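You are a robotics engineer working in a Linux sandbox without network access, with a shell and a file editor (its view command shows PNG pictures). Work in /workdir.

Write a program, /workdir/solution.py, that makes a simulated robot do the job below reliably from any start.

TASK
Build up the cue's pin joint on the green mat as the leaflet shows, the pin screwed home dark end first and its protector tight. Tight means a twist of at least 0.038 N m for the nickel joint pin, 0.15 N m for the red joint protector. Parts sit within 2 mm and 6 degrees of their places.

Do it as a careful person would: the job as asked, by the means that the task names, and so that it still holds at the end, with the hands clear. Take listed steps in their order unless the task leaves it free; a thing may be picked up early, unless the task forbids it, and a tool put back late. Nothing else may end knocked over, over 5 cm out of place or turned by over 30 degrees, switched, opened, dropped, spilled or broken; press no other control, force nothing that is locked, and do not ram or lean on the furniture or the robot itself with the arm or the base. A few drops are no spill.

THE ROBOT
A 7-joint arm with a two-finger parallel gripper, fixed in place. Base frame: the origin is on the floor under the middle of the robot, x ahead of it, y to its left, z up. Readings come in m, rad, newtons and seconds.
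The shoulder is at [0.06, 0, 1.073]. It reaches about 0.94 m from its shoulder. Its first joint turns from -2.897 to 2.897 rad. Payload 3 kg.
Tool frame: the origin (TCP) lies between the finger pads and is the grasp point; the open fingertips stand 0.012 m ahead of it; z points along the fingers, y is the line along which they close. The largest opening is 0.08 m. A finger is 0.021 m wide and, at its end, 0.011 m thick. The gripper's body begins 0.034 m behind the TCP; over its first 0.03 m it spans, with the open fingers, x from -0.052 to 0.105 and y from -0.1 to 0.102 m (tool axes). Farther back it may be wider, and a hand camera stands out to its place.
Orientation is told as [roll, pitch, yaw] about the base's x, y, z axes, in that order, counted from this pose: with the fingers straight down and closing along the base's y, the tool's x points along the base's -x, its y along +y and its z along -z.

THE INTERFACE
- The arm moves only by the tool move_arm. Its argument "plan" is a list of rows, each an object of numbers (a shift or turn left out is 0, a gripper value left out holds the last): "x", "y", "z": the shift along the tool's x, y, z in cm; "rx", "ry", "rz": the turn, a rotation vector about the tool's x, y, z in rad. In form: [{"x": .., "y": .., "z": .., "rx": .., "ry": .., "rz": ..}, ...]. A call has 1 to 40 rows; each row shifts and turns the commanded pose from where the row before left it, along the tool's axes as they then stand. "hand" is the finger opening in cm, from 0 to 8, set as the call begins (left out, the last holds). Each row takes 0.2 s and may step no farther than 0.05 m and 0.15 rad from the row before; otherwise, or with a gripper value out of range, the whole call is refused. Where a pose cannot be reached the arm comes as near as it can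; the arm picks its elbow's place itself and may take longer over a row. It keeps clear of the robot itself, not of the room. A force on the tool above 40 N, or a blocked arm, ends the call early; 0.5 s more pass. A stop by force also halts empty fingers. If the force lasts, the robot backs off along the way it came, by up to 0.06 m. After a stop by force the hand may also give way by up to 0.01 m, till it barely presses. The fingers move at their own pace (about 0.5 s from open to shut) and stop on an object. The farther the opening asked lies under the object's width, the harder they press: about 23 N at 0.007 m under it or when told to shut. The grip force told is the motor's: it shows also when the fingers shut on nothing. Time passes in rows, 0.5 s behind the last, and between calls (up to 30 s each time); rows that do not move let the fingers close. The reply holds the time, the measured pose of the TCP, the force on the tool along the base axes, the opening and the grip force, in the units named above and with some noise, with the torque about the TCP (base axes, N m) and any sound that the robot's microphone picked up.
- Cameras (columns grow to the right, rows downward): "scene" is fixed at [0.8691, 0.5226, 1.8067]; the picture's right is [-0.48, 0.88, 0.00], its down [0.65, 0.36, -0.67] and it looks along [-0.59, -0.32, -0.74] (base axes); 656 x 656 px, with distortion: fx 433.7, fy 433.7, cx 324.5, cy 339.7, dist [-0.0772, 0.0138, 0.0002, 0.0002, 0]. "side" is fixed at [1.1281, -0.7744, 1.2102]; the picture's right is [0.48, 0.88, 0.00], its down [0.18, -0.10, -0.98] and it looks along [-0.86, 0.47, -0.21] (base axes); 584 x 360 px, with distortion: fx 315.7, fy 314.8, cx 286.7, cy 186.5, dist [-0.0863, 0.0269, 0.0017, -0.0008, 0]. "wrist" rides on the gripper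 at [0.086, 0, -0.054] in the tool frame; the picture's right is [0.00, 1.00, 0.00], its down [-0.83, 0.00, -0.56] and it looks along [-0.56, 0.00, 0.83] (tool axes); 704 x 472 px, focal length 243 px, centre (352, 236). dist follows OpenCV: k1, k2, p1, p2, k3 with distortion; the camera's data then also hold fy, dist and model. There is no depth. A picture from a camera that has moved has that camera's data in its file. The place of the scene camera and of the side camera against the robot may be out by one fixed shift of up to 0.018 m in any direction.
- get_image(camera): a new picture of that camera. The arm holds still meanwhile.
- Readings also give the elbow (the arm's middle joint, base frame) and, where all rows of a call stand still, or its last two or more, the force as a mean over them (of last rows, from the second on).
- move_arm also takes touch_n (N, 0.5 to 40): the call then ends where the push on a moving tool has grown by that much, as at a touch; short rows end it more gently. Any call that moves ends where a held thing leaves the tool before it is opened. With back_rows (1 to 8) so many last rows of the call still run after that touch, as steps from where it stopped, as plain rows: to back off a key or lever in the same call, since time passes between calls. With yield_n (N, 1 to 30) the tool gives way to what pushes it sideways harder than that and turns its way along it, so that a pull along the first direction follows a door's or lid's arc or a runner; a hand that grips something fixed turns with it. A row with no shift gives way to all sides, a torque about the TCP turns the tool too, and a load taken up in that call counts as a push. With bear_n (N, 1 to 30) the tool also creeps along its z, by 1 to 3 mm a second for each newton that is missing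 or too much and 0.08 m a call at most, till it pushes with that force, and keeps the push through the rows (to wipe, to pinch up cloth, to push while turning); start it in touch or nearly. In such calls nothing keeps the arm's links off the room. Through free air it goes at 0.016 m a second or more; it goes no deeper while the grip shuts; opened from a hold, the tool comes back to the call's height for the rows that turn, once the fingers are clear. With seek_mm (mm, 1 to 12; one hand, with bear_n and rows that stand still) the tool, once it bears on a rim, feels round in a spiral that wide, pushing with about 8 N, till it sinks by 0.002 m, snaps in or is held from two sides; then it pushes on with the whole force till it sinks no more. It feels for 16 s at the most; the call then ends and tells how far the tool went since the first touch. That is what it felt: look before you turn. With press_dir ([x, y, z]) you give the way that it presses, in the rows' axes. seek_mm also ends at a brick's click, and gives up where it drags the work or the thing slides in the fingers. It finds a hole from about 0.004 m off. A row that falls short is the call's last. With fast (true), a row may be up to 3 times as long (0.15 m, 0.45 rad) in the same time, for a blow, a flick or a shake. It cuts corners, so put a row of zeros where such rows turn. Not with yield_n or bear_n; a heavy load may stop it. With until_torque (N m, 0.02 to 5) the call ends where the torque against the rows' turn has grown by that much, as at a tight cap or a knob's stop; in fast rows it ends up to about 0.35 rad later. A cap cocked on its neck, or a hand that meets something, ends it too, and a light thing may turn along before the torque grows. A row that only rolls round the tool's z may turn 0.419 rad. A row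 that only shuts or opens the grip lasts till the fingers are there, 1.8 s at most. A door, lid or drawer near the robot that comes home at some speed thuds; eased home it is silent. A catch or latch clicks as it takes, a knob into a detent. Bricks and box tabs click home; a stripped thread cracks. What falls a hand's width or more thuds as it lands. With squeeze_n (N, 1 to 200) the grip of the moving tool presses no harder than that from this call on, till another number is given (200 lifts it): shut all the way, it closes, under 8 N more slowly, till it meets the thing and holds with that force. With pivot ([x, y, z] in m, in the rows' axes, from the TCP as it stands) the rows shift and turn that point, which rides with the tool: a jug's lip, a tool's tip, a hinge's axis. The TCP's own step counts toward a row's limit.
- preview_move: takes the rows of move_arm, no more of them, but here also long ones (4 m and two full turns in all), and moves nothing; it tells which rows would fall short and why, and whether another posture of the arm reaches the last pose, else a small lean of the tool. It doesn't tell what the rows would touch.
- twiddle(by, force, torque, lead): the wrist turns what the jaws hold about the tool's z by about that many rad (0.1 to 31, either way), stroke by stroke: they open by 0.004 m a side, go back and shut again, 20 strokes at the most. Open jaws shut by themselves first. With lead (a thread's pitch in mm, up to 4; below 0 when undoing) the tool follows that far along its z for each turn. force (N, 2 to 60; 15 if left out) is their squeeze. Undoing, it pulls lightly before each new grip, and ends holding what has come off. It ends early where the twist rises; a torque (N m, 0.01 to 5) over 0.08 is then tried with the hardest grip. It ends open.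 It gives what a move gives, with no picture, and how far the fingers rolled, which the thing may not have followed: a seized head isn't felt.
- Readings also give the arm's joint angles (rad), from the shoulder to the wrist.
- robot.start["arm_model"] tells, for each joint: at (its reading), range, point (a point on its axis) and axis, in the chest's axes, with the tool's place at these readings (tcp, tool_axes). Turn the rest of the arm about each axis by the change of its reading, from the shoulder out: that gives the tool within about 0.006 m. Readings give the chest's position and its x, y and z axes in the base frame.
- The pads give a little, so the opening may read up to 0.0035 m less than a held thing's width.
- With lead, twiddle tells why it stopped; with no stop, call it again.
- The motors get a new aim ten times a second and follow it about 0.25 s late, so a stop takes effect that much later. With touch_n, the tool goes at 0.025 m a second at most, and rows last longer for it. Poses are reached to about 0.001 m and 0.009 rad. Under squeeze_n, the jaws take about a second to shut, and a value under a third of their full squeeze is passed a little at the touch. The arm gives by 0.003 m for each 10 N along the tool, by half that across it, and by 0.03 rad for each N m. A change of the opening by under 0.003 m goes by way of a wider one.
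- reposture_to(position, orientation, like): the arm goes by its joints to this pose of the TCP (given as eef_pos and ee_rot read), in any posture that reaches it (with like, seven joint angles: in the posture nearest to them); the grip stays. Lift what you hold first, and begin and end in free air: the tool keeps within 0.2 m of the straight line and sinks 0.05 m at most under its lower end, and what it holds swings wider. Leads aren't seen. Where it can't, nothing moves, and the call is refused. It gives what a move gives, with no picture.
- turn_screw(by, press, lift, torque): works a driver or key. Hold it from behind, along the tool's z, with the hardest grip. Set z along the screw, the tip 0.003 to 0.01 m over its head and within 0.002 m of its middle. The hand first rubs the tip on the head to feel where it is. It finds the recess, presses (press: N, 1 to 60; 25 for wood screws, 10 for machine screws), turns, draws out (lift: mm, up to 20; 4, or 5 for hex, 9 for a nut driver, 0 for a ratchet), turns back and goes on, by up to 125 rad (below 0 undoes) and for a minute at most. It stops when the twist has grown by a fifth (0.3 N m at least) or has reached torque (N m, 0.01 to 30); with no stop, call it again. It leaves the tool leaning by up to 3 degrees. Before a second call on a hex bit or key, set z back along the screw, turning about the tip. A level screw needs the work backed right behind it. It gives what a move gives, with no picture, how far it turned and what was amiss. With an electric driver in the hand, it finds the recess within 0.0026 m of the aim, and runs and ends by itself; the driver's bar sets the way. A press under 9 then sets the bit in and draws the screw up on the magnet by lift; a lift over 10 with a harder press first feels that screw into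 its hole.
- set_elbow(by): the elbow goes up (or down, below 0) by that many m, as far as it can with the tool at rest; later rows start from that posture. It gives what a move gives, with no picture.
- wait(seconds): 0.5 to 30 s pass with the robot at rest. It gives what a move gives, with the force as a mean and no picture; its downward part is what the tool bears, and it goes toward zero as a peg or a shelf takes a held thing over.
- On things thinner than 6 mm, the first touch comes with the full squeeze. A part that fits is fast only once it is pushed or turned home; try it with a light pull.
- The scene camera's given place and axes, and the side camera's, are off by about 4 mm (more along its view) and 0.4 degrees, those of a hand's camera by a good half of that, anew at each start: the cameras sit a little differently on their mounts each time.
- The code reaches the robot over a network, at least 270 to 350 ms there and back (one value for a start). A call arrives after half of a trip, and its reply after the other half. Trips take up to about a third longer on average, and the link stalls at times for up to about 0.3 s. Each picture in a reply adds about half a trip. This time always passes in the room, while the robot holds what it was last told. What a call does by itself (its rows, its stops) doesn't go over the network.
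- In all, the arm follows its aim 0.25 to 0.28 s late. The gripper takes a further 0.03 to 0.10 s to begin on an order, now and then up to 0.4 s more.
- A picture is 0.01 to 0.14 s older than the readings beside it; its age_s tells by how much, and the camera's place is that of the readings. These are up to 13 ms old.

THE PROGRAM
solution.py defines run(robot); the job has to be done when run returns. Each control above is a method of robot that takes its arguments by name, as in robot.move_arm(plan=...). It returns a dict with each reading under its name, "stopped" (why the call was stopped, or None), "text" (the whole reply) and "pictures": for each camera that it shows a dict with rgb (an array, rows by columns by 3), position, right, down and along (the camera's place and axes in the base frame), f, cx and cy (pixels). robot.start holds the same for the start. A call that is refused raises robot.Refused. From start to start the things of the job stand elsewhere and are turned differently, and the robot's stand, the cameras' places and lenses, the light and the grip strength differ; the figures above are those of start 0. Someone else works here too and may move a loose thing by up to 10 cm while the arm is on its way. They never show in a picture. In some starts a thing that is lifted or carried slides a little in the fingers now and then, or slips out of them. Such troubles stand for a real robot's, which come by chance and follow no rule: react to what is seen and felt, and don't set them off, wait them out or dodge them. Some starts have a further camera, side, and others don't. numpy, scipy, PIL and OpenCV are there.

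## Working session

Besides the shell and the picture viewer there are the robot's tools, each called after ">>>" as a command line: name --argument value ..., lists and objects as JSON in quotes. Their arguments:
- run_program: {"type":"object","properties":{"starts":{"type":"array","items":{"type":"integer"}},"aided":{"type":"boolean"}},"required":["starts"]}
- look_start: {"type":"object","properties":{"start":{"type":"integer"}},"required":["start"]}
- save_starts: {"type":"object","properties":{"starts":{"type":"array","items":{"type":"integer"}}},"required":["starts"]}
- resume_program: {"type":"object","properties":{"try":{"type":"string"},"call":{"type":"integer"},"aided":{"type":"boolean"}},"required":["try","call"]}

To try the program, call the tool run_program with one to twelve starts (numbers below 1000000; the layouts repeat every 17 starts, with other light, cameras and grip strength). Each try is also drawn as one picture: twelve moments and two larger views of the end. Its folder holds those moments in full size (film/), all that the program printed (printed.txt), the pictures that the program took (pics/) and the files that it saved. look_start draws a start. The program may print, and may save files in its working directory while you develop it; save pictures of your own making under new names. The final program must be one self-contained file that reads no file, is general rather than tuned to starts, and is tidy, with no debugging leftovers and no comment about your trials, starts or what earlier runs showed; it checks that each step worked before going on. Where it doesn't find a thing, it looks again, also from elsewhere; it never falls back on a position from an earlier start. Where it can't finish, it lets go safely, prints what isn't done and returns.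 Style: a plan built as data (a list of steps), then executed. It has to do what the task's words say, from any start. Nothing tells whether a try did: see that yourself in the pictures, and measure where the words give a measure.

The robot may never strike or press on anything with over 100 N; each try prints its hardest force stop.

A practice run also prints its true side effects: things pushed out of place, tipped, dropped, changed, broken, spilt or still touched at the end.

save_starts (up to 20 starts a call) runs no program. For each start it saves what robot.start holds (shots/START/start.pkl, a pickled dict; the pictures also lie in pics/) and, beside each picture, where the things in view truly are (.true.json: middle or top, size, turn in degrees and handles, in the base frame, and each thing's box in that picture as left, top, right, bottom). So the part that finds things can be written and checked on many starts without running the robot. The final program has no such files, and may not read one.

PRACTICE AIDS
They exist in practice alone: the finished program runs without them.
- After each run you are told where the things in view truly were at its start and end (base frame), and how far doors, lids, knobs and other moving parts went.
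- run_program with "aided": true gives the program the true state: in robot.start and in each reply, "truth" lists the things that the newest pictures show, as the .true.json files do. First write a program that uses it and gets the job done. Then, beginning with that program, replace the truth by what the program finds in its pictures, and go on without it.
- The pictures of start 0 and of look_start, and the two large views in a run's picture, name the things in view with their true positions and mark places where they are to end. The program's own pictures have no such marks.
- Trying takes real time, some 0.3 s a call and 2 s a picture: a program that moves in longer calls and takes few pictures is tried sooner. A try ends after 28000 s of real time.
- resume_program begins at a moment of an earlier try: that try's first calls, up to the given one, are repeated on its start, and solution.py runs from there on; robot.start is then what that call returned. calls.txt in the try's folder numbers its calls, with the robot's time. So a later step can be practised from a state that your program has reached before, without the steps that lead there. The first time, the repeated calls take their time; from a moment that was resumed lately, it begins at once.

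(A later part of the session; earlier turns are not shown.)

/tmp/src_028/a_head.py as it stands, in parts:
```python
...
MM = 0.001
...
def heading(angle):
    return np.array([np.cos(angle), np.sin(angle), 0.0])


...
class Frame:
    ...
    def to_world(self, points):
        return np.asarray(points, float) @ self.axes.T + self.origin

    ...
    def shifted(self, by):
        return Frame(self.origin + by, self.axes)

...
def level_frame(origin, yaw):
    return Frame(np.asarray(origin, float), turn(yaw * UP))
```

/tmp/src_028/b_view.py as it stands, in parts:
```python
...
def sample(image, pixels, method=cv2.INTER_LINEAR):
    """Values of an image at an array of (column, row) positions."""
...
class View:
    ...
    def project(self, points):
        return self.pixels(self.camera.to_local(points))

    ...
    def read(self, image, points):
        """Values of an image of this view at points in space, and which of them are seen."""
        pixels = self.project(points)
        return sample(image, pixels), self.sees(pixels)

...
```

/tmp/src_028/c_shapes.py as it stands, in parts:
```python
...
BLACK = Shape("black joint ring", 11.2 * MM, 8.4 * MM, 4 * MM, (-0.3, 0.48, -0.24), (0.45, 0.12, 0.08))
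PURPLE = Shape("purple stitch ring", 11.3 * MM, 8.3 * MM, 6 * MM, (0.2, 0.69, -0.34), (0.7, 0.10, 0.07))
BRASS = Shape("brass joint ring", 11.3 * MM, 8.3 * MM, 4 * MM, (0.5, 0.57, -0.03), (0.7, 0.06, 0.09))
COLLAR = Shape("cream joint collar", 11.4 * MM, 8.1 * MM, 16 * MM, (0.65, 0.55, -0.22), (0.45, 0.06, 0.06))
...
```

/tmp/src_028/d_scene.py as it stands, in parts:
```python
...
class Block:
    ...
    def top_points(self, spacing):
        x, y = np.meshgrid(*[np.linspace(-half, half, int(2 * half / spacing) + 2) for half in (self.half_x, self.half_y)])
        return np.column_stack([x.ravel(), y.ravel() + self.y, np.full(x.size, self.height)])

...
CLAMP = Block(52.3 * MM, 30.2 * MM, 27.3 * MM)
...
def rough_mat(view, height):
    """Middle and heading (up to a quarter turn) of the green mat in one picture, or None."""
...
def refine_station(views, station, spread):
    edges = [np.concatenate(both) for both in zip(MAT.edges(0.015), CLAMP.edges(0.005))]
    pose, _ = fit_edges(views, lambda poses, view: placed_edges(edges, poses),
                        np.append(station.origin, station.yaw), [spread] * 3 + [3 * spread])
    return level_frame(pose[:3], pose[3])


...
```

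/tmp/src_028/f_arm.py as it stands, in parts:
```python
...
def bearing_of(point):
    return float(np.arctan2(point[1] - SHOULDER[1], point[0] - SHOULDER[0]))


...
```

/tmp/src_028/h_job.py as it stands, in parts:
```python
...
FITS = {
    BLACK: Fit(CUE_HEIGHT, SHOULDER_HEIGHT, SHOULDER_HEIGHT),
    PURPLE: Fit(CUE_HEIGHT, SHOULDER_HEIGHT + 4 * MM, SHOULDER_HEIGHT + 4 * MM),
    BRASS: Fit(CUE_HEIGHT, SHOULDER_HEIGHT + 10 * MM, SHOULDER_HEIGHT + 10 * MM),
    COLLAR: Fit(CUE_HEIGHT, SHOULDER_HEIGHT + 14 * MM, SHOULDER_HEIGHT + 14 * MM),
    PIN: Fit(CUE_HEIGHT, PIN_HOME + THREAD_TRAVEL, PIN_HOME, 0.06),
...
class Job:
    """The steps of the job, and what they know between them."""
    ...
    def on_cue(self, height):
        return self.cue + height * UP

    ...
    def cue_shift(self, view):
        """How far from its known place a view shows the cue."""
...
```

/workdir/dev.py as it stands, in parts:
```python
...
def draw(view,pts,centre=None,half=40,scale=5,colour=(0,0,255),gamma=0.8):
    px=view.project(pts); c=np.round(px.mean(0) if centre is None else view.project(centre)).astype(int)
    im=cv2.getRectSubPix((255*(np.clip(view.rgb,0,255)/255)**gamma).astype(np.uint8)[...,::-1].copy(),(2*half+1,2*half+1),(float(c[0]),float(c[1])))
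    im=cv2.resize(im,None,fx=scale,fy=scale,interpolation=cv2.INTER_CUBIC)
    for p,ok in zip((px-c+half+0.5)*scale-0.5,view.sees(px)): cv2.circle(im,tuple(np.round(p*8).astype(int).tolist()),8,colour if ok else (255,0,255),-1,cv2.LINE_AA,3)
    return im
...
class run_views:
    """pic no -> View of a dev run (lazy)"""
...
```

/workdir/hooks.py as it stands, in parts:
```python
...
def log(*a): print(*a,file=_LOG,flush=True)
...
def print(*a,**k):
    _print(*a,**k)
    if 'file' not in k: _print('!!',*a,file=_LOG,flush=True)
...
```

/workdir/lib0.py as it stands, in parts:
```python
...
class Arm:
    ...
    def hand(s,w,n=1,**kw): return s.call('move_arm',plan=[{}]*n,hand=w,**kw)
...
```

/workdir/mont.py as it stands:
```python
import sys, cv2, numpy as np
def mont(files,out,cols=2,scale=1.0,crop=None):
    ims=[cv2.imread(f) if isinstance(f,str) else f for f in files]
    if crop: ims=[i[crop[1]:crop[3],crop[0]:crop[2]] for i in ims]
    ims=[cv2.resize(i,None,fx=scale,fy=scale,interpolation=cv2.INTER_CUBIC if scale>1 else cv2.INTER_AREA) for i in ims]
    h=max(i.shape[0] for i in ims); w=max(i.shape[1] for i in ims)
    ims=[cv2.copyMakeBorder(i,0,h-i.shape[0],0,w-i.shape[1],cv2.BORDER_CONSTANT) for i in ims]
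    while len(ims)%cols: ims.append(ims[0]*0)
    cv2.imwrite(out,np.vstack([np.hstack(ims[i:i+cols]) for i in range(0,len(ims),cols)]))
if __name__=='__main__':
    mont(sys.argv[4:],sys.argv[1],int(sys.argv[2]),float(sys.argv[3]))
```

```bash
cd /workdir && cat hooks.py drop.py build.py summ.py dev.py sub.py; cat /tmp/all.sh /tmp/mc.py /tmp/s1.py /tmp/gr.py /tmp/f.py
```

```text
# ======================= DEV LOGGING (not part of the final program) =======================
import time as _time, os as _os, pickle as _pickle
_LOG=open('log.txt','w'); _T={}; _J={}
np.set_printoptions(precision=1,suppress=True,linewidth=250)
def log(*a): print(*a,file=_LOG,flush=True)
_print=print
def print(*a,**k):
    _print(*a,**k)
    if 'file' not in k: _print('!!',*a,file=_LOG,flush=True)
def _short(r):
    f=lambda v,k=1:' '.join('%.1f'%(x*k) for x in v)
    ex=[x[:150] for x in r['text'].split('\n') if not x.startswith(('joint','elbow','chest','stops so','time_s','eef_pos','ee_rot','ft_force','mean force','torque:','grip_width','grasp_force'))]
    ex=' | '.join(ex).replace('the force on the tool changed by as much as was asked','TOUCH').split('; the commanded')[0]
    return 't%.0f p %s r %s F %s M %.2f w %.1f g %.0f %s'%(r['time_s'],f(r['eef_pos'],1000),' '.join('%.2f'%x for x in r['ee_rot']),f(r.get('mean force',r['ft_force'])),r['torque'][2],r['grip_width']*1000,r['grasp_force'],ex)
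class _Robot:
    def __init__(s,r): s.r=r; s.start=r.start; s.Refused=r.Refused; s.n=0; s.k=0
    def __getattr__(s,name):
        def f(**kw):
            s.n+=1; r=getattr(s.r,name)(**kw)
            for t in r.get('truth',[]) if name=='get_image' else []: _T[t['name']]=t
            if name=='preview_move':
                if 'would fall short' in r: log('    #%d preview short'%s.n,str(r['would fall short'])[:150])
            elif name=='get_image': s.k+=1
            else: log('    #%d'%s.n,name.replace('move_arm','mv%d'%len(kw.get('plan',[]))),*['%s=%.3g'%(k,v) for k,v in kw.items() if k not in('plan','press_dir')],_short(r))
            return r
        return f
def _desc(t):
    s='%s %s tilt %.0f sc %.2f'%(t.shape.name.split()[0],t.centre*1000,np.degrees(tilt_of(t.axis)),t.score)
    if t.shape.name in _T: s+=' err %s ttilt %s'%((t.centre-_T[t.shape.name]['centre'])*1000,_T[t.shape.name].get('tilt'))
    return s
def _wrap(cls,name,after=None,before=None):
    f=getattr(cls,name) if cls else globals()[name]
    def g(*a,**k):
        if before: before(*a,**k)
        r=f(*a,**k)
        if after: after(r,*a,**k)
        return r
    setattr(cls,name,g) if cls else globals().__setitem__(name,g)
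def _sv(r,j):
    log('SURVEY pic',j.arm.robot.k,'station',j.station.origin*1000,'cue',j.cue*1000,'board',j.station.to_local(j.bench.board.origin)*1000,'mount',j.arm.mount.origin*1000)
    log('  WHERE',*['%s%s/%s'%(n.split()[0][:3],(j.station.to_local(_T[n]['centre'])*1000).round().astype(int),_T[n].get('tilt')) for n in [s.name for s in j.candidates][:] if n in _T and np.linalg.norm(np.array(_T[n]['centre'])-_J.setdefault(n,np.array(_T[n]['centre'])))>0.005])
    for sh,c in j.candidates.items(): log('  ',_desc(c[0]) if c else sh.name+' NONE',['%.2f'%j.bench.rating(x) for x in c])
def _look(r,a):
    _J['n']=_J.get('n',0)+1; v,h=r
    with open('views.pkl','ab') as f: _pickle.dump((a.robot.k,a.robot.n,v.camera.origin,v.camera.axes,h.origin,h.axes,a.opening,getattr(_J['job'],'tone',None)),f)
_wrap(Job,'survey',_sv); _wrap(Arm,'look',_look); _wrap(Job,'__init__',lambda r,j,_:_J.__setitem__('job',j))
_wrap(Bench,'settle',lambda r,b,views,t: len(views)<5 and log('  CLOSE pic',_J['job'].arm.robot.k,_desc(r),'rating %.2f'%b.rating(r)))
_wrap(Job,'better_place',lambda r,j:log('  SETDOWN',j.station.to_local(r.origin)*1000,'yaw %.2f'%(r.yaw-j.station.yaw)))
_wrap(None,'refit',lambda r,views,t,*a,**k: len(views)==1 and log('  ONE pic',_J['job'].arm.robot.k,_desc(r),'moved',(r.centre-t.centre)*1000))
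_wrap(Room,'best',lambda g,R,gs,closed,*a:log('  POSE',g.pose.origin*1000,'MAKESHIFT'*g.makeshift,'yaw %.2f lean %.0f w %.0f low %d cost %.1f room %.1f'%(wrist_yaw(g.pose)-bearing_of(g.pose.origin),np.degrees(np.arcsin(-g.pose.axes[2,0])),g.opening*1000,g.low,g.cost*1000,R.clearance(g.pose,g.opening,closed)*1000)))
_held=lambda r,j,*a:log('  HELD',j.held.centre*1000,'pitch %.1f'%np.degrees(np.arctan2(-j.held.axis[0],-j.held.axis[2])))
_wrap(Job,'measure_held',_held); _wrap(Job,'pick',_held)
_wrap(Job,'offer',lambda r,j,yaw,o:log('  OFFER',j.held.shape.name.split()[0],o*1000,r,))
_wrap(Job,'sink',lambda r,j,f,rests,y:log('  SINK %s over rest %.1f'%(f,(j.foot_height()-rests)*1000)))
_wrap(Job,'sees_screw',lambda r,j,sh,h:log('  CHECK pic',j.arm.robot.k,r,'sc %.2f'%_J['last'].score,'over home %.1f'%((j.screw_height-FITS[sh].home)*1000)))
_wrap(None,'refit',lambda r,*a,**k:_J.__setitem__('last',r))
_wrap(View,'read',lambda r,v,im,p:_J.__setitem__('tn',_J.get('tn',[0])[-1:]+[r[0]]) if r[0].shape==(25,3) else 0)
_wrap(Job,'has_arrived',lambda r,j,sh:sh not in SCREWED and log('  ARRIVED pic',j.arm.robot.k,r,'%.2f'%np.linalg.norm(_J['tn'][0]-_J['tn'][1],axis=-1).mean()))
_wrap(Job,'learn_from_miss',lambda r,j:log('  MISS pic',j.arm.robot.k,((j.held.out_of(j.arm.aim).foot-j.cue)@turn(j.arm.aim.yaw*UP))[:2]*1000,'held',j.held.centre*1000))
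_wrap(Arm,'touch_down',lambda r,a,p:log('  DOWN %.1f'%((a.aim.origin-p.origin)[2]*1000)))
def _truth(j):
    t=_T.get(j.held.shape.name)
    if t: log('  TRUE in hand',j.arm.pose.to_local(t['centre'])*1000,'tilt',t['tilt'],'centre',t['centre'])
_wrap(Job,'measure_held',lambda r,j,*a:_truth(j))
_wrap(None,'attempt',before=lambda rb,label,*a:log('STEP',label,'real %.0f cpu %.0f'%(_time.time()-_t0,_time.process_time())))
_wrap(None,'footness',lambda r,*a:log('  DARK %.2f'%r))
PLAN[1]=(PLAN[1][0],Job.survey)
_run=run; _t0=_time.time()
def run(robot):
    try: _run(_Robot(robot))
    except Exception:
        import traceback; log(traceback.format_exc()); raise
    import resource; log('END real %.0f cpu %.0f mb %d'%(_time.time()-_t0,_time.process_time(),resource.getrusage(0).ru_maxrss//1024))


# dev only: let chosen parts go once, somewhere on the way to the cue, to exercise the recovery
_dropped=set(); _ins=Job.insert
def _insert(j):
    sh=j.held.shape; rng=np.random.default_rng(int(abs(j.station.origin[0]*1e7))%9973+len(_dropped))
    if sh not in _dropped and sh in (BRASS,COLLAR,PIN,PROTECTOR):
        _dropped.add(sh); a=j.arm.aim; share=rng.uniform(0,1); goal=j.on_cue(0.15)
        j.arm.go(a.shifted(share*(goal-a.origin)*[1,1,0]).at_height(max(a.origin[2],j.cruise_height(a))))
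        j.arm.set_fingers(0.04); log('  DROP',sh.name.split()[0],j.station.to_local(j.arm.aim.origin)*1000); j.arm.call('wait',seconds=2)
        raise Trouble('DROPPED at %s'%(j.station.to_local(j.arm.aim.origin)*1000).round())
    _ins(j)
Job.insert=_insert
import glob,sys
t=''.join(open(f).read().rstrip('\n')+'\n\n\n' for f in sorted(glob.glob('/workdir/src/*.py'))).rstrip('\n')+'\n'
if 'final' not in sys.argv:
    t+=open('/workdir/hooks.py').read()
    for f in sys.argv[1:]: t+=open(f).read()
open('/workdir/solution.py','w').write(t); compile(t,'s','exec'); print(t.count('\n'),'lines')
import sys,re,glob
import numpy as np
for run in sorted(glob.glob('runs/%s_start*'%sys.argv[1]),key=lambda r:int(r.split('start')[1])):
    if sys.argv[2:] and run.split('start')[1] not in sys.argv[2:]: continue
    out=run[5:]+':'; vec=lambda l,k=0:np.array(re.findall(r'\[(.*?)\]',l)[k].split(),float)
    for l in open(run+'/log.txt'):
        w=l.split()
        if not w: continue
        if w[0]=='STEP' and w[1]=='put': out+='\n  '+(w[4] if w[4]!='pin,' else 'pin')[:5]; n=0; first=True
        elif w[0]=='STEP' and w[1] in('screw','tighten'): out+=' '+w[1][:3]
        elif w[0]=='CLOSE': out+=' sc%s'%l.split('rating')[1].strip()+(' tilt%s/%s'%(l.split('tilt ')[1].split()[0],l.split('ttilt ')[1].split()[0] if 'ttilt' in l else '') if ' tilt 0 ' not in l else '')+(' e%.1f'%np.linalg.norm(vec(l,1)) if 'err' in l else '')
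        elif w[0]=='POSE' and first: first=False; m=re.search(r'lean (\S+).*room (\S+)',l); out+=' MK'*('MAKESHIFT' in l)+(' lean%s'%m[1] if abs(float(m[1]))>1 else '')+(' room%s'%m[2] if float(m[2])<4 else '')
        elif w[0]=='SETDOWN': out+=' SETDOWN'; first=True
        elif w[0]=='WHERE' and w[1:]: out+=' @'+' '.join(w[-4:])
        elif w[0]=='DOWN': out+=' dn'+w[1]
        elif w[0]=='DARK': out+=' dark'+w[1]
        elif w[0]=='HELD': held=vec(l)
        elif w[0]=='TRUE': out+=' h(%.1f %.1f)'%tuple((held-vec(l))[::2])
        elif w[0]=='MISS': out+=' m(%.1f %.1f)'%tuple(vec(l))
        elif w[0]=='SINK' and float(w[-1])<12: out+=' s%s:%s'%(w[1],w[-1])
        elif w[0]=='ARRIVED': out+=' A%s%s'%(w[3][0],w[4])
        elif w[0]=='CHECK': out+=' C%s/%s'%(w[5],w[-1])
        elif w[0]=='!!': out+=' !!'+l.split(': ',1)[-1].strip()[:70] if 'built' not in l else ' DONE'
        elif w[0]=='END': out+=' '+l.strip()[4:]
        elif w[0]=='Traceback' or 'Error' in w[0]: out+=' '+l.strip()
        elif w[0][0]=='#' and ('40 N' in l or 'blocked' in l or 'sound' in l or 'heard' in l): out+=' <<%s %s>>'%(w[0],l.split(' g ')[1].strip()[3:60])
    print(out)
import sys,glob,pickle,time; sys.path.insert(0,'/workdir')
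for _f in sorted(glob.glob('/workdir/src/*.py')): exec(compile(open(_f).read(),_f,'exec'))
_vi=View.__init__
def _vi2(s,p,c=None): _vi(s,p,c); s.rgb=np.asarray(p['rgb'],np.float32)[...,:3]
View.__init__=_vi2
np.set_printoptions(precision=2,suppress=True,linewidth=200)
from geo import data
from mont import mont
NAMES={'black':'black joint ring','purple':'purple stitch ring','brass':'brass joint ring','cream':'cream joint collar','red':'red joint protector','nickel':'nickel joint pin'}
def rot_of(rpy): return Rotation.from_euler('xyz',rpy).as_matrix()@FINGERS_DOWN
def draw(view,pts,centre=None,half=40,scale=5,colour=(0,0,255),gamma=0.8):
    px=view.project(pts); c=np.round(px.mean(0) if centre is None else view.project(centre)).astype(int)
    im=cv2.getRectSubPix((255*(np.clip(view.rgb,0,255)/255)**gamma).astype(np.uint8)[...,::-1].copy(),(2*half+1,2*half+1),(float(c[0]),float(c[1])))
    im=cv2.resize(im,None,fx=scale,fy=scale,interpolation=cv2.INTER_CUBIC)
    for p,ok in zip((px-c+half+0.5)*scale-0.5,view.sees(px)): cv2.circle(im,tuple(np.round(p*8).astype(int).tolist()),8,colour if ok else (255,0,255),-1,cv2.LINE_AA,3)
    return im
def views_of(s,dz=1.0,dx=0.0):
    d=data(s); o,ax,r=pickle.load(open('/workdir/mount.pkl','rb'))[s]; m=Frame(o,ax)
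    true=Frame(o+r[:3]*MM+[dx*MM,0,dz*MM],turn(r[3]*MM*ax[:,2])@ax); V={}
    for k,p in d['pics'].items():
        v=View(p); a=v.camera.compose(m.inverse()); b=Frame(p['eef_pos'],rot_of(p['ee_rot']))
        t=Frame((a.origin+b.origin)/2,a.axes); v.camera=t.compose(true); v.tool=t; v.clear[296:,:300]=0; v.clear[296:,400:]=0; v.clear[440:]=0; V[k]=v
    Y=d['Y']-np.pi/2; c=np.array(d['truth']['blue chalk box']['centre']); c[2]=0.74
    d['stub']=level_frame(c+turn(Y*UP)@[0.25,0.125,0],Y)
    return d,V
class run_views:
    """pic no -> View of a dev run (lazy)"""
    def __init__(s,run):
        import os
        s.fs=[f for f in sorted(glob.glob(run+'/pics/*_wrist.png'),key=lambda f:int(os.path.basename(f).split('_')[0])) if not os.path.basename(f).startswith('000')]
        s.d={}; f=open(run+'/views.pkl','rb')
        while True:
            try: r=pickle.load(f)
            except EOFError: break
            s.d[r[0]]=r
    def __getitem__(s,k):
        import json
        k,n,co,ca,ho,ha,w,tone=s.d[k]; fs=s.fs
        j=json.load(open(fs[k-1][:-3]+'json')); p=dict(rgb=cv2.imread(fs[k-1])[...,::-1],f=j['f'],cx=j['cx'],cy=j['cy'])
        v=View(p,Frame(co,ca)); h=Frame(ho,ha); v.file=fs[k-1]; v.raw=p['rgb']; v.hand=h; v.w=w
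        for corners in box_corners(hand_boxes(w,w)[:7]): v.hide(h.to_world(corners))
        if tone is not None: v.balance(tone)
        return v
def overlay(v,things,centre=None,half=40,scale=5,gamma=0.6):
    pts=[]
    for t in things:
        p,s=tube_edges(t.shape,t.centre[None],t.axis[None],v.camera.origin); pts.append(p[np.linalg.norm(s,axis=-1)>0])
    return draw(v,np.concatenate(pts),centre,half,scale,gamma=gamma)
def sub(p,*pairs):
    t=open('/workdir/'+p).read()
    for a,b in zip(pairs[::2],pairs[1::2]):
        assert a in t,(p,a); t=t.replace(a,b)
    open('/workdir/'+p,'w').write(t)
export OMP_NUM_THREADS=1 OPENBLAS_NUM_THREADS=1; cd /workdir; python $1 0 1 2 3 4 5 6 7 8 > /tmp/o1 2>&1 & python $1 9 10 11 12 13 14 15 16 > /tmp/o2 2>&1; wait; cat /tmp/o1 /tmp/o2
exec(open('/workdir/dev.py').read())
ST=pickle.load(open('stations.pkl','rb'))
SH=dict(black=BLACK,purple=PURPLE,brass=BRASS,cream=COLLAR,nickel=PIN,red=PROTECTOR)
F={**pickle.load(open('/tmp/found0.pkl','rb')),**pickle.load(open('/tmp/found9.pkl','rb'))}
for s in map(int,sys.argv[1:]):
    rng=np.random.default_rng(s); o,yw,bo,by,tone=ST[s]; B=Bench(level_frame(o,yw),level_frame(bo,by),pickle.load(open('leaflets.pkl','rb'))[s]); t0=time.time()
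    for k,sh in SH.items(): B.parts[sh]=Thing(sh,*F[s,k])
    cue=[Thing(SHAFT,o+UP*.04,UP),Thing(TENON,o+UP*.067,UP)]; line=''
    for k,sh in SH.items():
        B.parts.pop(sh)
        for lying in ([0] if k=='brass' else [] if sh.thin else [1] if sh is PIN else [0,1]):
            n=0
            while n<5:
                ax=heading(rng.uniform(0,7)) if lying else UP
                c=B.grounded(sh,B.station.to_world([rng.uniform(-.18,.18),rng.uniform(-.24,.06),0]),ax); t=Thing(sh,c,ax)
                R=Room(B,B.others(sh)+cue,t.centre); sk=t.skin()
                if (B.station.to_local(sk)[:,1]>np.interp(B.station.to_local(sk)[:,0],*B.leaflet)).any() or np.ptp(B.floor(sk))>0 or B.floor(c)>o[2]+.02: continue
                P=R.points[R.points[:,2]>B.floor(c)+1*MM]
                if len(P) and np.linalg.norm(P[:,None,:2]-sk[::3,:2],axis=-1).min()<1.5*MM: continue
                n+=1; res='N'
                for mk in (False,True):
                    try: R.best(grasps_for(t,B,mk),2*sh.radius-2*MM,lambda p:True); res='M' if mk else 'D'; break
                    except Trouble: pass
                print(s,k,lying,res,'%.0f %.0f %.2f %.3f'%(*B.station.to_local(c)[:2]*1000,np.arctan2(*(ax@B.station.axes)[1::-1]),np.hypot(*(c-SHOULDER)[:2])),flush=True)
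        if sh is not PROTECTOR: cue.append(Thing(sh,o+UP*(FITS[sh].home+sh.length/2),UP))
exec(open('/workdir/dev.py').read())
V=run_views('runs/027_start48'); views=[V[k] for k in range(4,9)]
st=refine_station(views,level_frame([.19,.6535,.74],0),2*MM); tone=mat_tone(views,st); [v.balance(tone) for v in views]
B=Bench(st,find_board(views[1:]+views[:1],st),leaflet_foot(views,st)); rp=B.round_places(views,12)
for sh in (PROTECTOR,COLLAR,PURPLE,BRASS,BLACK):
    c=B.candidates(views,sh,rp); B.parts[sh]=c[0]; print(sh.name,[(np.round(t.centre*1000),round(B.rating(t),2)) for t in c])
c=np.array([.038,.437,.742]); print(scored(views,BLACK,c,UP).score)
cv2.imwrite('v/b2.png',np.hstack([draw(v,c[None],c,half=36,scale=3,gamma=0.7) for v in views]))
exec(open('/workdir/dev.py').read())
ST=pickle.load(open('stations.pkl','rb'))
SH=dict(black=BLACK,purple=PURPLE,brass=BRASS,cream=COLLAR,nickel=PIN,red=PROTECTOR)
F={**pickle.load(open('/tmp/found0.pkl','rb')),**pickle.load(open('/tmp/found9.pkl','rb'))}
for s in map(int,sys.argv[1:]):
    o,yw,bo,by,tone=ST[s]; B=Bench(level_frame(o,yw),level_frame(bo,by),pickle.load(open('leaflets.pkl','rb'))[s]); t0=time.time()
    for k,sh in SH.items(): B.parts[sh]=Thing(sh,*F[s,k])
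    if s==4: B.parts[BRASS]=Thing(BRASS,B.station.to_world([.006,-.085,.012]),UP)
    if s==0: B.parts[PROTECTOR].axis*=np.sign(-B.parts[PROTECTOR].axis[1])
    cue=[Thing(SHAFT,o+UP*.04,UP),Thing(TENON,o+UP*.067,UP)]; line=''
    for k,sh in SH.items():
        t=B.parts.pop(sh); R=Room(B,B.others(sh)+cue,t.centre)
        try: g=R.best([*grasps_for(t,B),*grasps_for(t,B,True)],2*sh.radius-2*MM,lambda p:True)
        except Trouble: line+=' | %s NONE'%k; continue
        h=t.within(g.pose)
        if sh not in SCREWED: cue.append(Thing(sh,o+UP*(FITS[sh].home+sh.length/2),UP))
        if R.clearance(g.pose,g.opening,2*sh.radius-2*MM)<3*MM or g.cost>4*MM or abs(h.axis[0])>.01: line+=' | %s c%.1f y%.1f l%.0f w%.0f x%.0f z%.0f'%(k[:3]+'*'*g.makeshift,R.clearance(g.pose,g.opening,2*sh.radius-2*MM)*1000,wrist_yaw(g.pose)-yw-np.pi/2,np.degrees(np.arcsin(-g.pose.axes[2,0])),g.opening*1000,h.centre[0]*1000,h.centre[2]*1000)+' p%.0f'%np.degrees(np.arcsin(-h.axis[0]))
    print(s,line,'%.0fs'%(time.time()-t0),flush=True)
exec(open('/workdir/dev.py').read())
ST=pickle.load(open('stations.pkl','rb'))
SH=dict(red=PROTECTOR,cream=COLLAR,purple=PURPLE,brass=BRASS,black=BLACK,nickel=PIN)
out={}
for s in map(int,sys.argv[1:]):
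    d,V=views_of(s); T=d['truth']; o,yw,bo,by,tone=ST[s]; st=level_frame(o,yw); t0=time.time()
    for v in V.values(): v.balance(tone)
    vs=[V[k] for k in ['s1','s3','s2','s0','s4']]; line=''; B=Bench(st,level_frame(bo,by),pickle.load(open('leaflets.pkl','rb'))[s]); rp=B.round_places(vs,10)
    for k,sh in SH.items():
        fits=B.candidates(vs,sh,rp); f=fits[0]; B.parts[sh]=f; t=T[NAMES[k]]; out[s,k]=(f.centre,f.axis,f.score)
        e=(f.centre-t['centre'])*1000
        rank=([i for i,p in enumerate(rp) if np.hypot(*(p-t['centre'])[:2])<.006]+[-1])[0]
        other=[B.rating(g) for g in fits if np.linalg.norm(g.centre-t['centre'])>0.015]
        line+=' | %s%d %.1f %+.1f t%.0f/%.0f s%.2f%s'%(k[:3],rank,np.hypot(*e[:2]),e[2],np.degrees(tilt_of(f.axis)),t.get('tilt') or 0,f.score,' (%.2f)'%max(other) if other else '')
    print(s,line,'%.0fs'%(time.time()-t0),flush=True)
pickle.dump(out,open('/tmp/found%s.pkl'%sys.argv[1],'wb'))
```

```bash
cd /workdir && time bash /tmp/all.sh /tmp/mc.py > /tmp/mc.out; awk '{print $2,$3,$4}' /tmp/mc.out | sort | uniq -c; grep ' N ' /tmp/mc.out
```

```text
     73 brass 0 D
      5 brass 0 M
      7 brass 0 N
     80 cream 0 D
      5 cream 0 N
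     76 cream 1 D
      6 cream 1 M
      3 cream 1 N
     49 nickel 1 D
     26 nickel 1 M
     10 nickel 1 N
     85 red 0 D
     63 red 1 D
     17 red 1 M
      5 red 1 N
1 brass 0 N 4 45 0.00 0.730
1 nickel 1 N 79 11 -1.76 0.738
2 brass 0 N 113 -212 0.00 0.625
2 cream 0 N -65 37 0.00 0.739
3 nickel 1 N 89 -14 1.26 0.738
5 cream 0 N -23 52 0.00 0.769
6 nickel 1 N 47 -44 0.58 0.665
6 nickel 1 N -67 -6 -1.49 0.669
8 brass 0 N 133 -123 0.00 0.713
8 nickel 1 N 102 52 2.14 0.847
8 red 1 N 81 40 -1.53 0.827
8 red 1 N -49 -45 -0.56 0.698
9 brass 0 N 78 35 0.00 0.847
9 nickel 1 N -44 -224 0.10 0.562
10 nickel 1 N -97 -107 -0.02 0.548
11 nickel 1 N -122 59 0.12 0.815
11 red 1 N 103 28 3.10 0.832
12 brass 0 N 143 17 0.00 0.820
12 cream 1 N 151 6 2.04 0.815
13 cream 1 N 57 -103 0.43 0.578
13 red 1 N 28 55 2.80 0.708
15 brass 0 N 79 -136 0.00 0.670
15 brass 0 N -15 53 0.00 0.801
15 cream 0 N 20 42 0.00 0.803
15 cream 0 N 12 43 0.00 0.802
15 cream 0 N -12 50 0.00 0.799
15 nickel 1 N 157 59 1.44 0.878
16 cream 1 N -126 52 0.11 0.733
16 nickel 1 N -122 -13 1.40 0.670
16 red 1 N 46 56 -0.62 0.794
real	2m57.305s
user	5m24.477s
sys	0m2.777s
```

```bash
cd /workdir && python summ.py 028; ls runs | tail -30; nproc; free -m; df -h /workdir | tail -1
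```

```text
028_start53:
  black sc0.84 e0.9 room0.7 dn-0.4 !!the fingers did not get the black joint ring
  black AF0.08 @bla[ 82 -87 3]/0 sc0.82 e1.1 room3.4 dn-0.0 h(-1.7 0.0) s2:0.6 AT1.02
  purpl sc0.77 e0.9 dn0.3 h(0.3 -0.8) m(-1.4 0.0) m(1.7 0.2) m(-2.4 0.1) s2:4.3 s2:4.3 s4:4.3 s8:4.2 AT0.67
  brass sc0.88 e1.3 dn-0.0 <<#149 eard: thud>> !!DROPPED at [-10. -24. 131.]
  brass AF0.14 @WHERE bra[-10 -25 31]/0 sc0.60 e1.4 MK lean-34 dn1.0 SETDOWN dn-0.3 sc0.91 e0.7 dn1.7 h(-0.8 0.5) m(0.5 -0.3) s2:0.4 AT0.48
  cream sc0.85 e0.8 dn0.5 <<#240 eard: thud>> !!DROPPED at [ 109. -199.  131.]
  cream AF0.14 @cre[ 109 -199 9]/0 sc0.85 e1.1 lean20 dn0.2 h(-1.0 -0.1) s2:0.5 AT0.45
  pin sc0.56 e1.9 <<#297 eard: thud>> !!DROPPED at [ 39. -72. 158.]
  pin C0.23/-0.8 @nic[ 40 -71 39]/0 sc0.72 e1.7 <<#329 heard: thud>> !!the nickel joint pin has slipped out
  pin C0.24/-1.4 @WHERE nic[-38 -96 6]/90 sc0.64 tilt90/90 e1.7 dark0.49 dark-0.09 MK lean14 room2.7 dn-0.4 SETDOWN dn1.7 sc0.68 tilt90/90 e1.8 dark-0.38 dark-0.11 lean16 dn0.9 <<#393 heard: thud>> !!a move was stopped (stopped in row 1: the held thing left the tool; th
  pin C0.20/5.6 @nic[ 51 -93 6]/90 sc0.69 tilt90/90 e2.7 dark-0.18 dark0.26 lean16 dn0.4 h(-1.8 0.1) m(-2.5 0.1) m(-2.0 -0.5) s2:-2.5 C0.54/9.8 scr C0.51/-1.2 tig C0.52/-1.2
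  prote sc0.77 e0.8 <<#491 eard: thud>> !!DROPPED at [-20. -22. 175.]
  prote C0.24/3.0 @WHERE red[-20 -22 53]/0 sc0.71 e1.7 lean-20 h(0.8 0.6) s2:0.6 C0.73/9.7 scr C0.80/-1.1 tig C0.78/-1.7 DONE real 1567 cpu 107 mb 261
028_start56:
  black sc0.68 e0.8 dn1.5 h(-0.9 0.4) s2:0.5 AT1.04
  purpl sc0.70 e1.5 room2.4 dn1.3 h(-0.9 -0.8) s2:0.4 AT0.59
  brass sc0.85 e0.7 dn0.2 <<#101 eard: thud>> !!DROPPED at [ -78. -163.  129.]
  brass AT0.21
  cream sc0.80 e0.9 dn-0.3 !!DROPPED at [-11.  -8. 129.]
  cream AF0.03 @WHERE cre[-92 -85 9]/0 sc0.78 e1.3 dn1.6 h(0.0 -1.1) s2:-2.1 AT0.37
  pin sc0.50 e2.0 !!DROPPED at [  65. -143.  158.]
  pin C0.23/0.5 @nic[ 77 -190 20]/116 sc0.50 tilt90/116 e274.1 dark-0.01 dark-0.14 !!the hand has no room there
  pin C0.23/0.7 @nic[ 77 -190 20]/116 sc0.50 tilt90/116 e274.8 dark0.15 dark-0.00 !!the hand has no room there
  pin C0.24/1.0 @nic[ 77 -190 20]/116 sc0.47 tilt90/116 e267.1 dark0.28 dark0.00 !!the hand has no room there
  pin C0.22/0.8 @nic[ 77 -190 20]/116 sc0.47 tilt90/116 e266.1 dark0.25 dark0.04 !!the hand has no room there !!put in the pin, dark end first; screw the pin home; tighten the pin; p real 736 cpu 67 mb 261
028_start57:
  black sc0.81 e1.2 dn-0.0 h(0.2 0.4) s2:-0.4 AT0.82
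  purpl sc0.81 e0.8 dn-0.7 h(-0.1 1.6) m(-1.0 0.1) s2:-1.4 AT0.63
  brass sc0.69 e1.8 dn-1.3 <<#104 eard: thud>> !!DROPPED at [ 62. -52. 129.]
  brass AF0.11 @bra[ 63 -52 1]/0 sc0.82 e0.7 dn1.5 h(-1.6 0.2) m(-1.2 -0.5) s2:0.3 AT0.40
  cream sc0.86 e0.8 dn-0.2 !!DROPPED at [ -1.  -1. 129.]
  cream AF0.07 @WHERE cre[-56 -50 7]/180 sc0.80 e1.1 dn-1.4 h(-1.4 0.6) m(-0.7 0.3) s2:-1.5 AT0.73
  pin sc0.54 e2.0 <<#232 eard: thud>> !!DROPPED at [  36. -127.  159.]
  pin C0.24/-3.1 @nic[ 38 -126 47]/0 sc0.68 e0.6 h(0.9 0.4) s2:0.9 C0.52/8.0 scr C0.53/-0.2 tig C0.52/0.8
  prote sc0.74 e1.5 <<#315 eard: thud>> !!DROPPED at [172.  38. 173.]
  prote C0.20/-1.6 sc0.78 e0.9 h(-1.7 0.7) s2:-0.1 C0.79/7.7 scr C0.78/-2.6 tig C0.78/-2.4 DONE real 1101 cpu 60 mb 261
028_start60:
  black sc0.74 e1.0 dn-1.0 h(-2.3 0.2) s2:-1.1 AT0.87
  purpl sc0.72 e0.9 dn0.2 h(1.2 -1.6) m(-0.8 0.2) m(0.7 -0.4) m(-0.6 0.0) s2:1.0 AT0.59
  brass sc0.87 e1.0 dn-0.9 <<#115 eard: thud>> !!DROPPED at [-29. -18. 130.]
  brass AF0.12 @WHERE bra[-29 -19 30]/0 sc0.58 e0.6 room2.0 dn-1.4 h(-2.5 0.6) m(-1.8 0.1) m(-0.8 -0.2) m(-0.9 0.4) s2:0.9 AT0.35
  cream sc0.81 e0.8 dn0.0 <<#193 eard: thud>> !!DROPPED at [ 39. -21. 130.]
  cream AF0.07 @cre[ 39 -21 36]/0 sc0.70 e0.6 dn0.0 h(-1.7 -0.4) s2:-1.2 AT0.84
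  pin sc0.52 e1.6 <<#253 eard: thud>> !!DROPPED at [ 25. -44. 158.]
  pin C0.21/3.7 @nic[ 25 -45 38]/0 sc0.65 e0.9 h(0.0 0.4) s2:-0.6 C0.45/8.4 scr C0.46/0.1 tig C0.47/-0.1
  prote sc0.69 e1.2 <<#336 eard: thud>> !!DROPPED at [ -22. -173.  175.]
  prote C0.17/2.2 @red[ -80 -243 11]/90 sc0.73 tilt90/90 e0.7 dark0.22 dark0.08 lean24 dn-0.4 <<#370 topped in row 1: the force on the tool passed its limit a>> !!the fingers did not get the red joint protector
  prote C0.17/2.1 @red[ -81 -244 11]/90 sc0.71 tilt90/90 e0.7 dark0.30 dark0.08 lean-27 dn0.4 h(0.6 -1.2) s2:-0.5 C0.75/8.3 scr C0.74/-2.3 tig C0.74/-2.5 DONE real 1204 cpu 67 mb 261
028_start62:
  black sc0.76 e0.4 dn-0.2 h(-0.6 -0.8) s2:-0.5 AT0.85
  purpl sc0.73 e0.2 dn0.2 h(-0.5 0.0) s2:0.4 AT0.56
  brass sc0.85 e0.4 dn0.6 !!DROPPED at [ -3. -24. 131.]
  brass AF0.08 @bra[ -6 -44 2]/180 sc0.78 e0.7 !!the hand has no room there !!8.02 is not a number from 0 to 8 !!8.02 is not a number from 0 to 8 !!8.02 is not a number from 0 to 8
  brass AF0.07 @bra[ -6 -44 2]/180 sc0.60 e0.6 !!the hand has no room there !!8.02 is not a number from 0 to 8 !!8.02 is not a number from 0 to 8 !!8.02 is not a number from 0 to 8
  brass AF0.10 @bra[ -6 -44 2]/180 sc0.79 e1.0 !!the hand has no room there !!8.02 is not a number from 0 to 8 !!8.02 is not a number from 0 to 8 !!8.02 is not a number from 0 to 8
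  brass AF0.10 @bra[ -6 -44 2]/180 sc0.83 e0.3 !!the hand has no room there !!8.02 is not a number from 0 to 8 !!8.02 is not a number from 0 to 8 !!8.02 is not a number from 0 to 8 !!put on the brass joint ring; put on the cream collar; put in the pin,  real 484 cpu 63 mb 260
028_start67:
  black sc0.69 e1.1 dn1.5 h(-0.6 -0.1) s2:0.2 AT0.85
  purpl sc0.70 e0.9 dn1.2 h(0.7 -2.3) s2:0.7 AT0.61
  brass sc0.86 e0.7 dn-1.0 <<#101 eard: thud>> !!DROPPED at [ -46. -129.  130.]
  brass AF0.08 @bra[ -69 -109 2]/0 sc0.85 e1.1 dn1.1 h(-0.8 1.1) m(0.1 0.9) s2:-0.4 AT0.34
  cream sc0.84 e0.7 dn1.9 <<#169 eard: thud>> !!DROPPED at [ 88. -37. 128.]
  cream AF0.08 @cre[ 53 -56 8]/0 sc0.77 e1.0 dn-0.9 h(-0.1 -0.8) s2:-0.1 AT0.70
  pin sc0.53 e2.0 !!DROPPED at [  4. -24. 158.]
  pin C0.24/5.1 @nic[ 5 -26 66]/0 sc0.49 tilt90/0 e303.4 dark-0.16 dark0.12 Traceback (most recent call last): ValueError: zero-size array to reduction operation minimum which has no identity
024_start14
024_start3
024_start4
024_start8
025_start0
026_start34
026_start38
026_start39
026_start40
026_start41
026_start43
026_start46
026_start47
026_start48
026_start49
027_start34
027_start38
027_start39
027_start40
027_start43
027_start46
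027_start47
027_start48
027_start49
028_start53
028_start56
028_start57
028_start60
028_start62
028_start67
2
               total        used        free      shared  buff/cache   available
Mem:            3991         349        3553          13         316        3641
Swap:              0           0           0
/dev/vda        252G  3.4G   78G   5% /
```

```bash
cd /workdir && cat > /tmp/arr.py <<'EOF'
exec(open('/workdir/dev.py').read())
import re,types
SH=dict(black=BLACK,purple=PURPLE,brass=BRASS,cream=COLLAR)
out=[]
for run in sorted(glob.glob('runs/02[678]_start*')):
    try: V=run_views(run)
    except Exception as e: continue
    j=Job.__new__(Job); j.fitted=[]; before=None; sh=None
    for l in open(run+'/log.txt'):
        w=l.split()
        if not w: continue
        vec=lambda k=0:np.array(re.findall(r'\[(.*?)\]',l)[k].split(),float)
        if w[0]=='SURVEY' and before is None:
            j.cue=vec(1)*MM; k=int(w[2]); views=[V[i] for i in range(k-8,k-3)]
            best=None
            for yaw in [bearing_of(j.cue)-np.pi/2]:
                rough=rough_mat(views[2],0.74)
            # yaw from the survey's middle view
            yaw=views[2].hand.yaw-np.pi/2
            j.station=refine_station(views,level_frame(vec(0)*MM,yaw),2*MM)
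            before=V[k]; before.camera=before.camera.shifted(-j.cue_shift(before))
        if w[0]=='STEP' and w[1]=='put' and w[4] in SH: sh=SH[w[4]]
        if w[0]=='ARRIVED':
            try: now=V[int(w[2])]
            except Exception: break
            now.camera=now.camera.shifted(-j.cue_shift(now))
            truth=w[3]=='True' and not (run.endswith('28_start56') and sh is BRASS)
            fit=FITS[sh]; angles = bearing_of(j.cue) + 0.4 + np.pi + np.linspace(-1.8, 1.8, 25)
            face = j.on_cue(fit.home + sh.length) + 9.7 * MM * np.array([heading(angle) for angle in angles])
            b=before.read(before.tone,face)[0]
            px=now.project(face); sft=np.mgrid[-1.5:1.6:.5,-1.5:1.6:.5].reshape(2,-1).T
            d=np.linalg.norm(sample(now.tone,px+sft[:,None])-b,axis=-1).mean(-1)
            d1=d[np.abs(sft).max(1)<=1].min(); d05=d[np.abs(sft).max(1)<=.5].min()
            n=sample(now.tone,px)
            print(run[5:],sh.name[:5],truth,w[4],'%.2f %.2f %.2f %.2f'%(d[24],d05,d1,d.min()),(n-b).mean(0),flush=True)
            if sh is BRASS: out.append(np.vstack([draw(v,face[:1],j.on_cue(.066),half=30,scale=3) for v in (before,now)]))
            if w[3]=='True': before=now; j.fitted.append(sh)
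pickle.dump(out,open('/tmp/arr.pkl','wb'))
EOF
python /tmp/arr.py > /tmp/arr.out; grep brass /tmp/arr.out | sort -k3,3; grep False /tmp/arr.out | grep -v brass; grep True /tmp/arr.out | grep -v brass | sort -k7,7n | head -8
```

```text
Traceback (most recent call last):
  File "/tmp/arr.py", line 26, in <module>
    now.camera=now.camera.shifted(-j.cue_shift(now))
                                   ~~~~~~~~~~~^^^^^
  File "/workdir/src/h_job.py", line 209, in cue_shift
    things += [self.as_fitted(SHAFT, CLAMP.height)]
               ~~~~~~~~~~~~~~^^^^^^^^^^^^^^^^^^^^^
  File "/workdir/src/h_job.py", line 106, in as_fitted
    return Thing(shape, self.on_cue(foot_height + shape.length / 2), UP)
                        ~~~~~~~~~~~^^^^^^^^^^^^^^^^^^^^^^^^^^^^^^^^
  File "/workdir/src/h_job.py", line 53, in on_cue
    return self.cue + height * UP
           ^^^^^^^^
AttributeError: 'Job' object has no attribute 'cue'
```

```bash
cd /workdir && sed -i "s/runs\/02\[678\]_start/runs\/02[78]_start/" /tmp/arr.py; grep -n "SURVEY" runs/028_start56/log.txt | head -3; grep -c SURVEY runs/027*/log.txt; ls runs/028_start56/pics | head -14; python /tmp/arr.py > /tmp/arr.out; grep brass /tmp/arr.out | sort -k3,3; grep False /tmp/arr.out | grep -v brass; grep True /tmp/arr.out | grep -v brass | sort -k7,7n | head -8
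```

```text
16:SURVEY pic 12 station [390.4 653.4 739.4] cue [390.1 652.6 739.9] board [ -13.1 -144.3   -0. ] mount [ 84.8   0.6 -53.5]
132:SURVEY pic 31 station [390.4 653.4 739.4] cue [390.1 652.6 739.9] board [ -14.2 -143.9   -0. ] mount [ 84.8   0.6 -53.5]
171:SURVEY pic 40 station [390.4 653.4 739.4] cue [390.1 652.6 739.9] board [ -14.  -144.2   -0. ] mount [ 84.8   0.6 -53.5]
runs/027_start34/log.txt:0
runs/027_start38/log.txt:2
runs/027_start39/log.txt:0
runs/027_start40/log.txt:1
runs/027_start43/log.txt:1
runs/027_start46/log.txt:2
runs/027_start47/log.txt:1
runs/027_start48/log.txt:2
runs/027_start49/log.txt:1
000_scene.json
000_scene.png
000_side.json
000_side.png
000_wrist.json
000_wrist.png
002_wrist.json
002_wrist.png
004_wrist.json
004_wrist.png
007_wrist.json
007_wrist.png
012_wrist.json
012_wrist.pngTraceback (most recent call last):
  File "/tmp/arr.py", line 26, in <module>
    now.camera=now.camera.shifted(-j.cue_shift(now))
                                   ~~~~~~~~~~~^^^^^
  File "/workdir/src/h_job.py", line 209, in cue_shift
    things += [self.as_fitted(SHAFT, CLAMP.height)]
               ~~~~~~~~~~~~~~^^^^^^^^^^^^^^^^^^^^^
  File "/workdir/src/h_job.py", line 106, in as_fitted
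    return Thing(shape, self.on_cue(foot_height + shape.length / 2), UP)
                        ~~~~~~~~~~~^^^^^^^^^^^^^^^^^^^^^^^^^^^^^^^^
  File "/workdir/src/h_job.py", line 53, in on_cue
    return self.cue + height * UP
           ^^^^^^^^
AttributeError: 'Job' object has no attribute 'cue'
```

```bash
cd /workdir && sed -i "s/        if w\[0\]=='ARRIVED':/        if w[0]=='ARRIVED' and before is None: break\n        if w[0]=='ARRIVED':/" /tmp/arr.py; python /tmp/arr.py > /tmp/arr.out; grep brass /tmp/arr.out | sort -k3,3; grep False /tmp/arr.out | grep -v brass; grep True /tmp/arr.out | grep -v brass | sort -k7,7n | head -8
```

```text
027_start38 brass False 0.09 0.08 0.08 0.08 0.08 [0.05 0.01 0.01]
028_start53 brass False 0.14 0.14 0.14 0.14 0.14 [-0.05 -0.01 -0.  ]
028_start56 brass False 0.21 0.21 0.21 0.21 0.21 [-0.21  0.01 -0.  ]
028_start57 brass False 0.11 0.11 0.11 0.11 0.11 [ 0.04  0.01 -0.02]
028_start60 brass False 0.12 0.12 0.12 0.12 0.12 [ 0.1  -0.01 -0.02]
028_start62 brass False 0.07 0.07 0.07 0.07 0.07 [ 0.01 -0.01 -0.01]
028_start62 brass False 0.08 0.08 0.08 0.08 0.08 [ 0.04 -0.   -0.01]
028_start62 brass False 0.10 0.10 0.07 0.07 0.07 [ 0.02 -0.01 -0.03]
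028_start62 brass False 0.10 0.11 0.11 0.11 0.11 [ 0.08 -0.01 -0.02]
028_start67 brass False 0.08 0.07 0.07 0.07 0.07 [0.04 0.   0.01]
027_start38 brass True 0.42 0.43 0.41 0.36 0.32 [0.32 0.02 0.16]
027_start48 brass True 0.44 0.44 0.42 0.41 0.36 [0.31 0.03 0.18]
028_start53 brass True 0.48 0.48 0.40 0.39 0.38 [-0.02  0.    0.29]
028_start57 brass True 0.40 0.40 0.36 0.33 0.31 [0.24 0.03 0.18]
028_start60 brass True 0.35 0.35 0.32 0.29 0.28 [0.21 0.02 0.14]
028_start67 brass True 0.34 0.34 0.33 0.32 0.30 [0.17 0.05 0.2 ]
028_start53 black False 0.08 0.08 0.08 0.08 0.08 [ 0.06 -0.    0.01]
028_start53 cream False 0.14 0.14 0.08 0.06 0.05 [-0.09  0.02  0.02]
028_start56 cream False 0.03 0.03 0.03 0.03 0.03 [ 0.02 -0.    0.  ]
028_start57 cream False 0.07 0.07 0.06 0.06 0.06 [0.06 0.   0.  ]
028_start60 cream False 0.07 0.07 0.07 0.07 0.07 [ 0.06 -0.01 -0.  ]
028_start67 cream False 0.08 0.08 0.08 0.07 0.07 [-0.07  0.01  0.  ]
028_start56 cream True 0.37 0.37 0.35 0.33 0.31 [ 0.17  0.24 -0.1 ]
028_start53 cream True 0.45 0.45 0.45 0.40 0.31 [ 0.36 -0.06 -0.14]
028_start62 purpl True 0.56 0.56 0.49 0.41 0.34 [ 0.21  0.08 -0.26]
028_start60 purpl True 0.59 0.59 0.52 0.44 0.37 [ 0.18  0.14 -0.26]
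027_start48 purpl True 0.65 0.63 0.57 0.47 0.39 [ 0.21  0.15 -0.29]
028_start56 purpl True 0.59 0.59 0.56 0.50 0.44 [ 0.28  0.09 -0.26]
028_start67 purpl True 0.61 0.61 0.56 0.50 0.42 [ 0.13  0.14 -0.28]
027_start38 purpl True 0.65 0.66 0.60 0.51 0.43 [ 0.22  0.11 -0.31]
```

```bash
cd /workdir && python - <<'EOF'
t=open('/tmp/arr.py').read()
t=t.replace("            print(run[5:]","""            ref=j.station.to_world(CLAMP.top_points(6*MM)); g=np.median(now.read(now.tone,ref)[0]-before.read(before.tone,ref)[0],0)
            e=n-b-g; print(run[5:],sh.name[:5],truth,w[4],'%.2f %.2f'%(np.linalg.norm(e,axis=-1).mean(),np.linalg.norm(e*[.4,1,1],axis=-1).mean()),g,e.mean(0))
            if 0: print(run[5:]""")
open('/tmp/arr.py','w').write(t)
EOF
python /tmp/arr.py > /tmp/arr.out; grep False /tmp/arr.out | sort -k5,5n | tail -6;  grep True /tmp/arr.out | sort -k5,5n | head -12
```

```text
028_start67 brass False 0.08 0.08 0.04 [-0.01 -0.   -0.  ] [0.05 0.01 0.01]
028_start57 brass False 0.11 0.10 0.06 [ 0.02  0.   -0.  ] [ 0.03  0.01 -0.01]
028_start60 brass False 0.12 0.10 0.05 [ 0.07 -0.    0.  ] [ 0.03 -0.01 -0.02]
028_start62 brass False 0.10 0.10 0.06 [ 0.02  0.   -0.  ] [-0.   -0.01 -0.03]
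028_start53 brass False 0.14 0.12 0.07 [-0.06 -0.   -0.01] [ 0.01 -0.01  0.  ]
028_start53 cream False 0.14 0.12 0.07 [-0.04 -0.   -0.  ] [-0.05  0.02  0.02]
028_start60 brass True 0.35 0.32 0.22 [ 0.06 -0.    0.  ] [0.14 0.02 0.14]
028_start67 brass True 0.34 0.32 0.25 [ 0.09  0.   -0.  ] [0.08 0.05 0.2 ]
027_start38 brass True 0.42 0.37 0.25 [0.08 0.   0.  ] [0.24 0.02 0.16]
027_start48 brass True 0.44 0.38 0.26 [ 0.1 -0.  -0. ] [0.2  0.03 0.18]
028_start57 brass True 0.40 0.38 0.25 [0.04 0.   0.  ] [0.21 0.03 0.18]
028_start56 cream True 0.37 0.39 0.31 [ 0.16 -0.   -0.  ] [ 0.01  0.25 -0.1 ]
028_start53 cream True 0.45 0.43 0.25 [ 0.05  0.   -0.01] [ 0.31 -0.07 -0.13]
028_start53 brass True 0.48 0.47 0.34 [-0.05 -0.    0.  ] [0.03 0.01 0.28]
028_start56 purpl True 0.59 0.53 0.37 [ 0.18 -0.   -0.  ] [ 0.1   0.09 -0.26]
028_start62 purpl True 0.56 0.56 0.37 [ 0.  0. -0.] [ 0.21  0.08 -0.26]
028_start60 purpl True 0.59 0.62 0.43 [-0.09  0.   -0.  ] [ 0.27  0.14 -0.26]
028_start67 purpl True 0.61 0.62 0.42 [-0.04  0.    0.  ] [ 0.17  0.14 -0.29]
```

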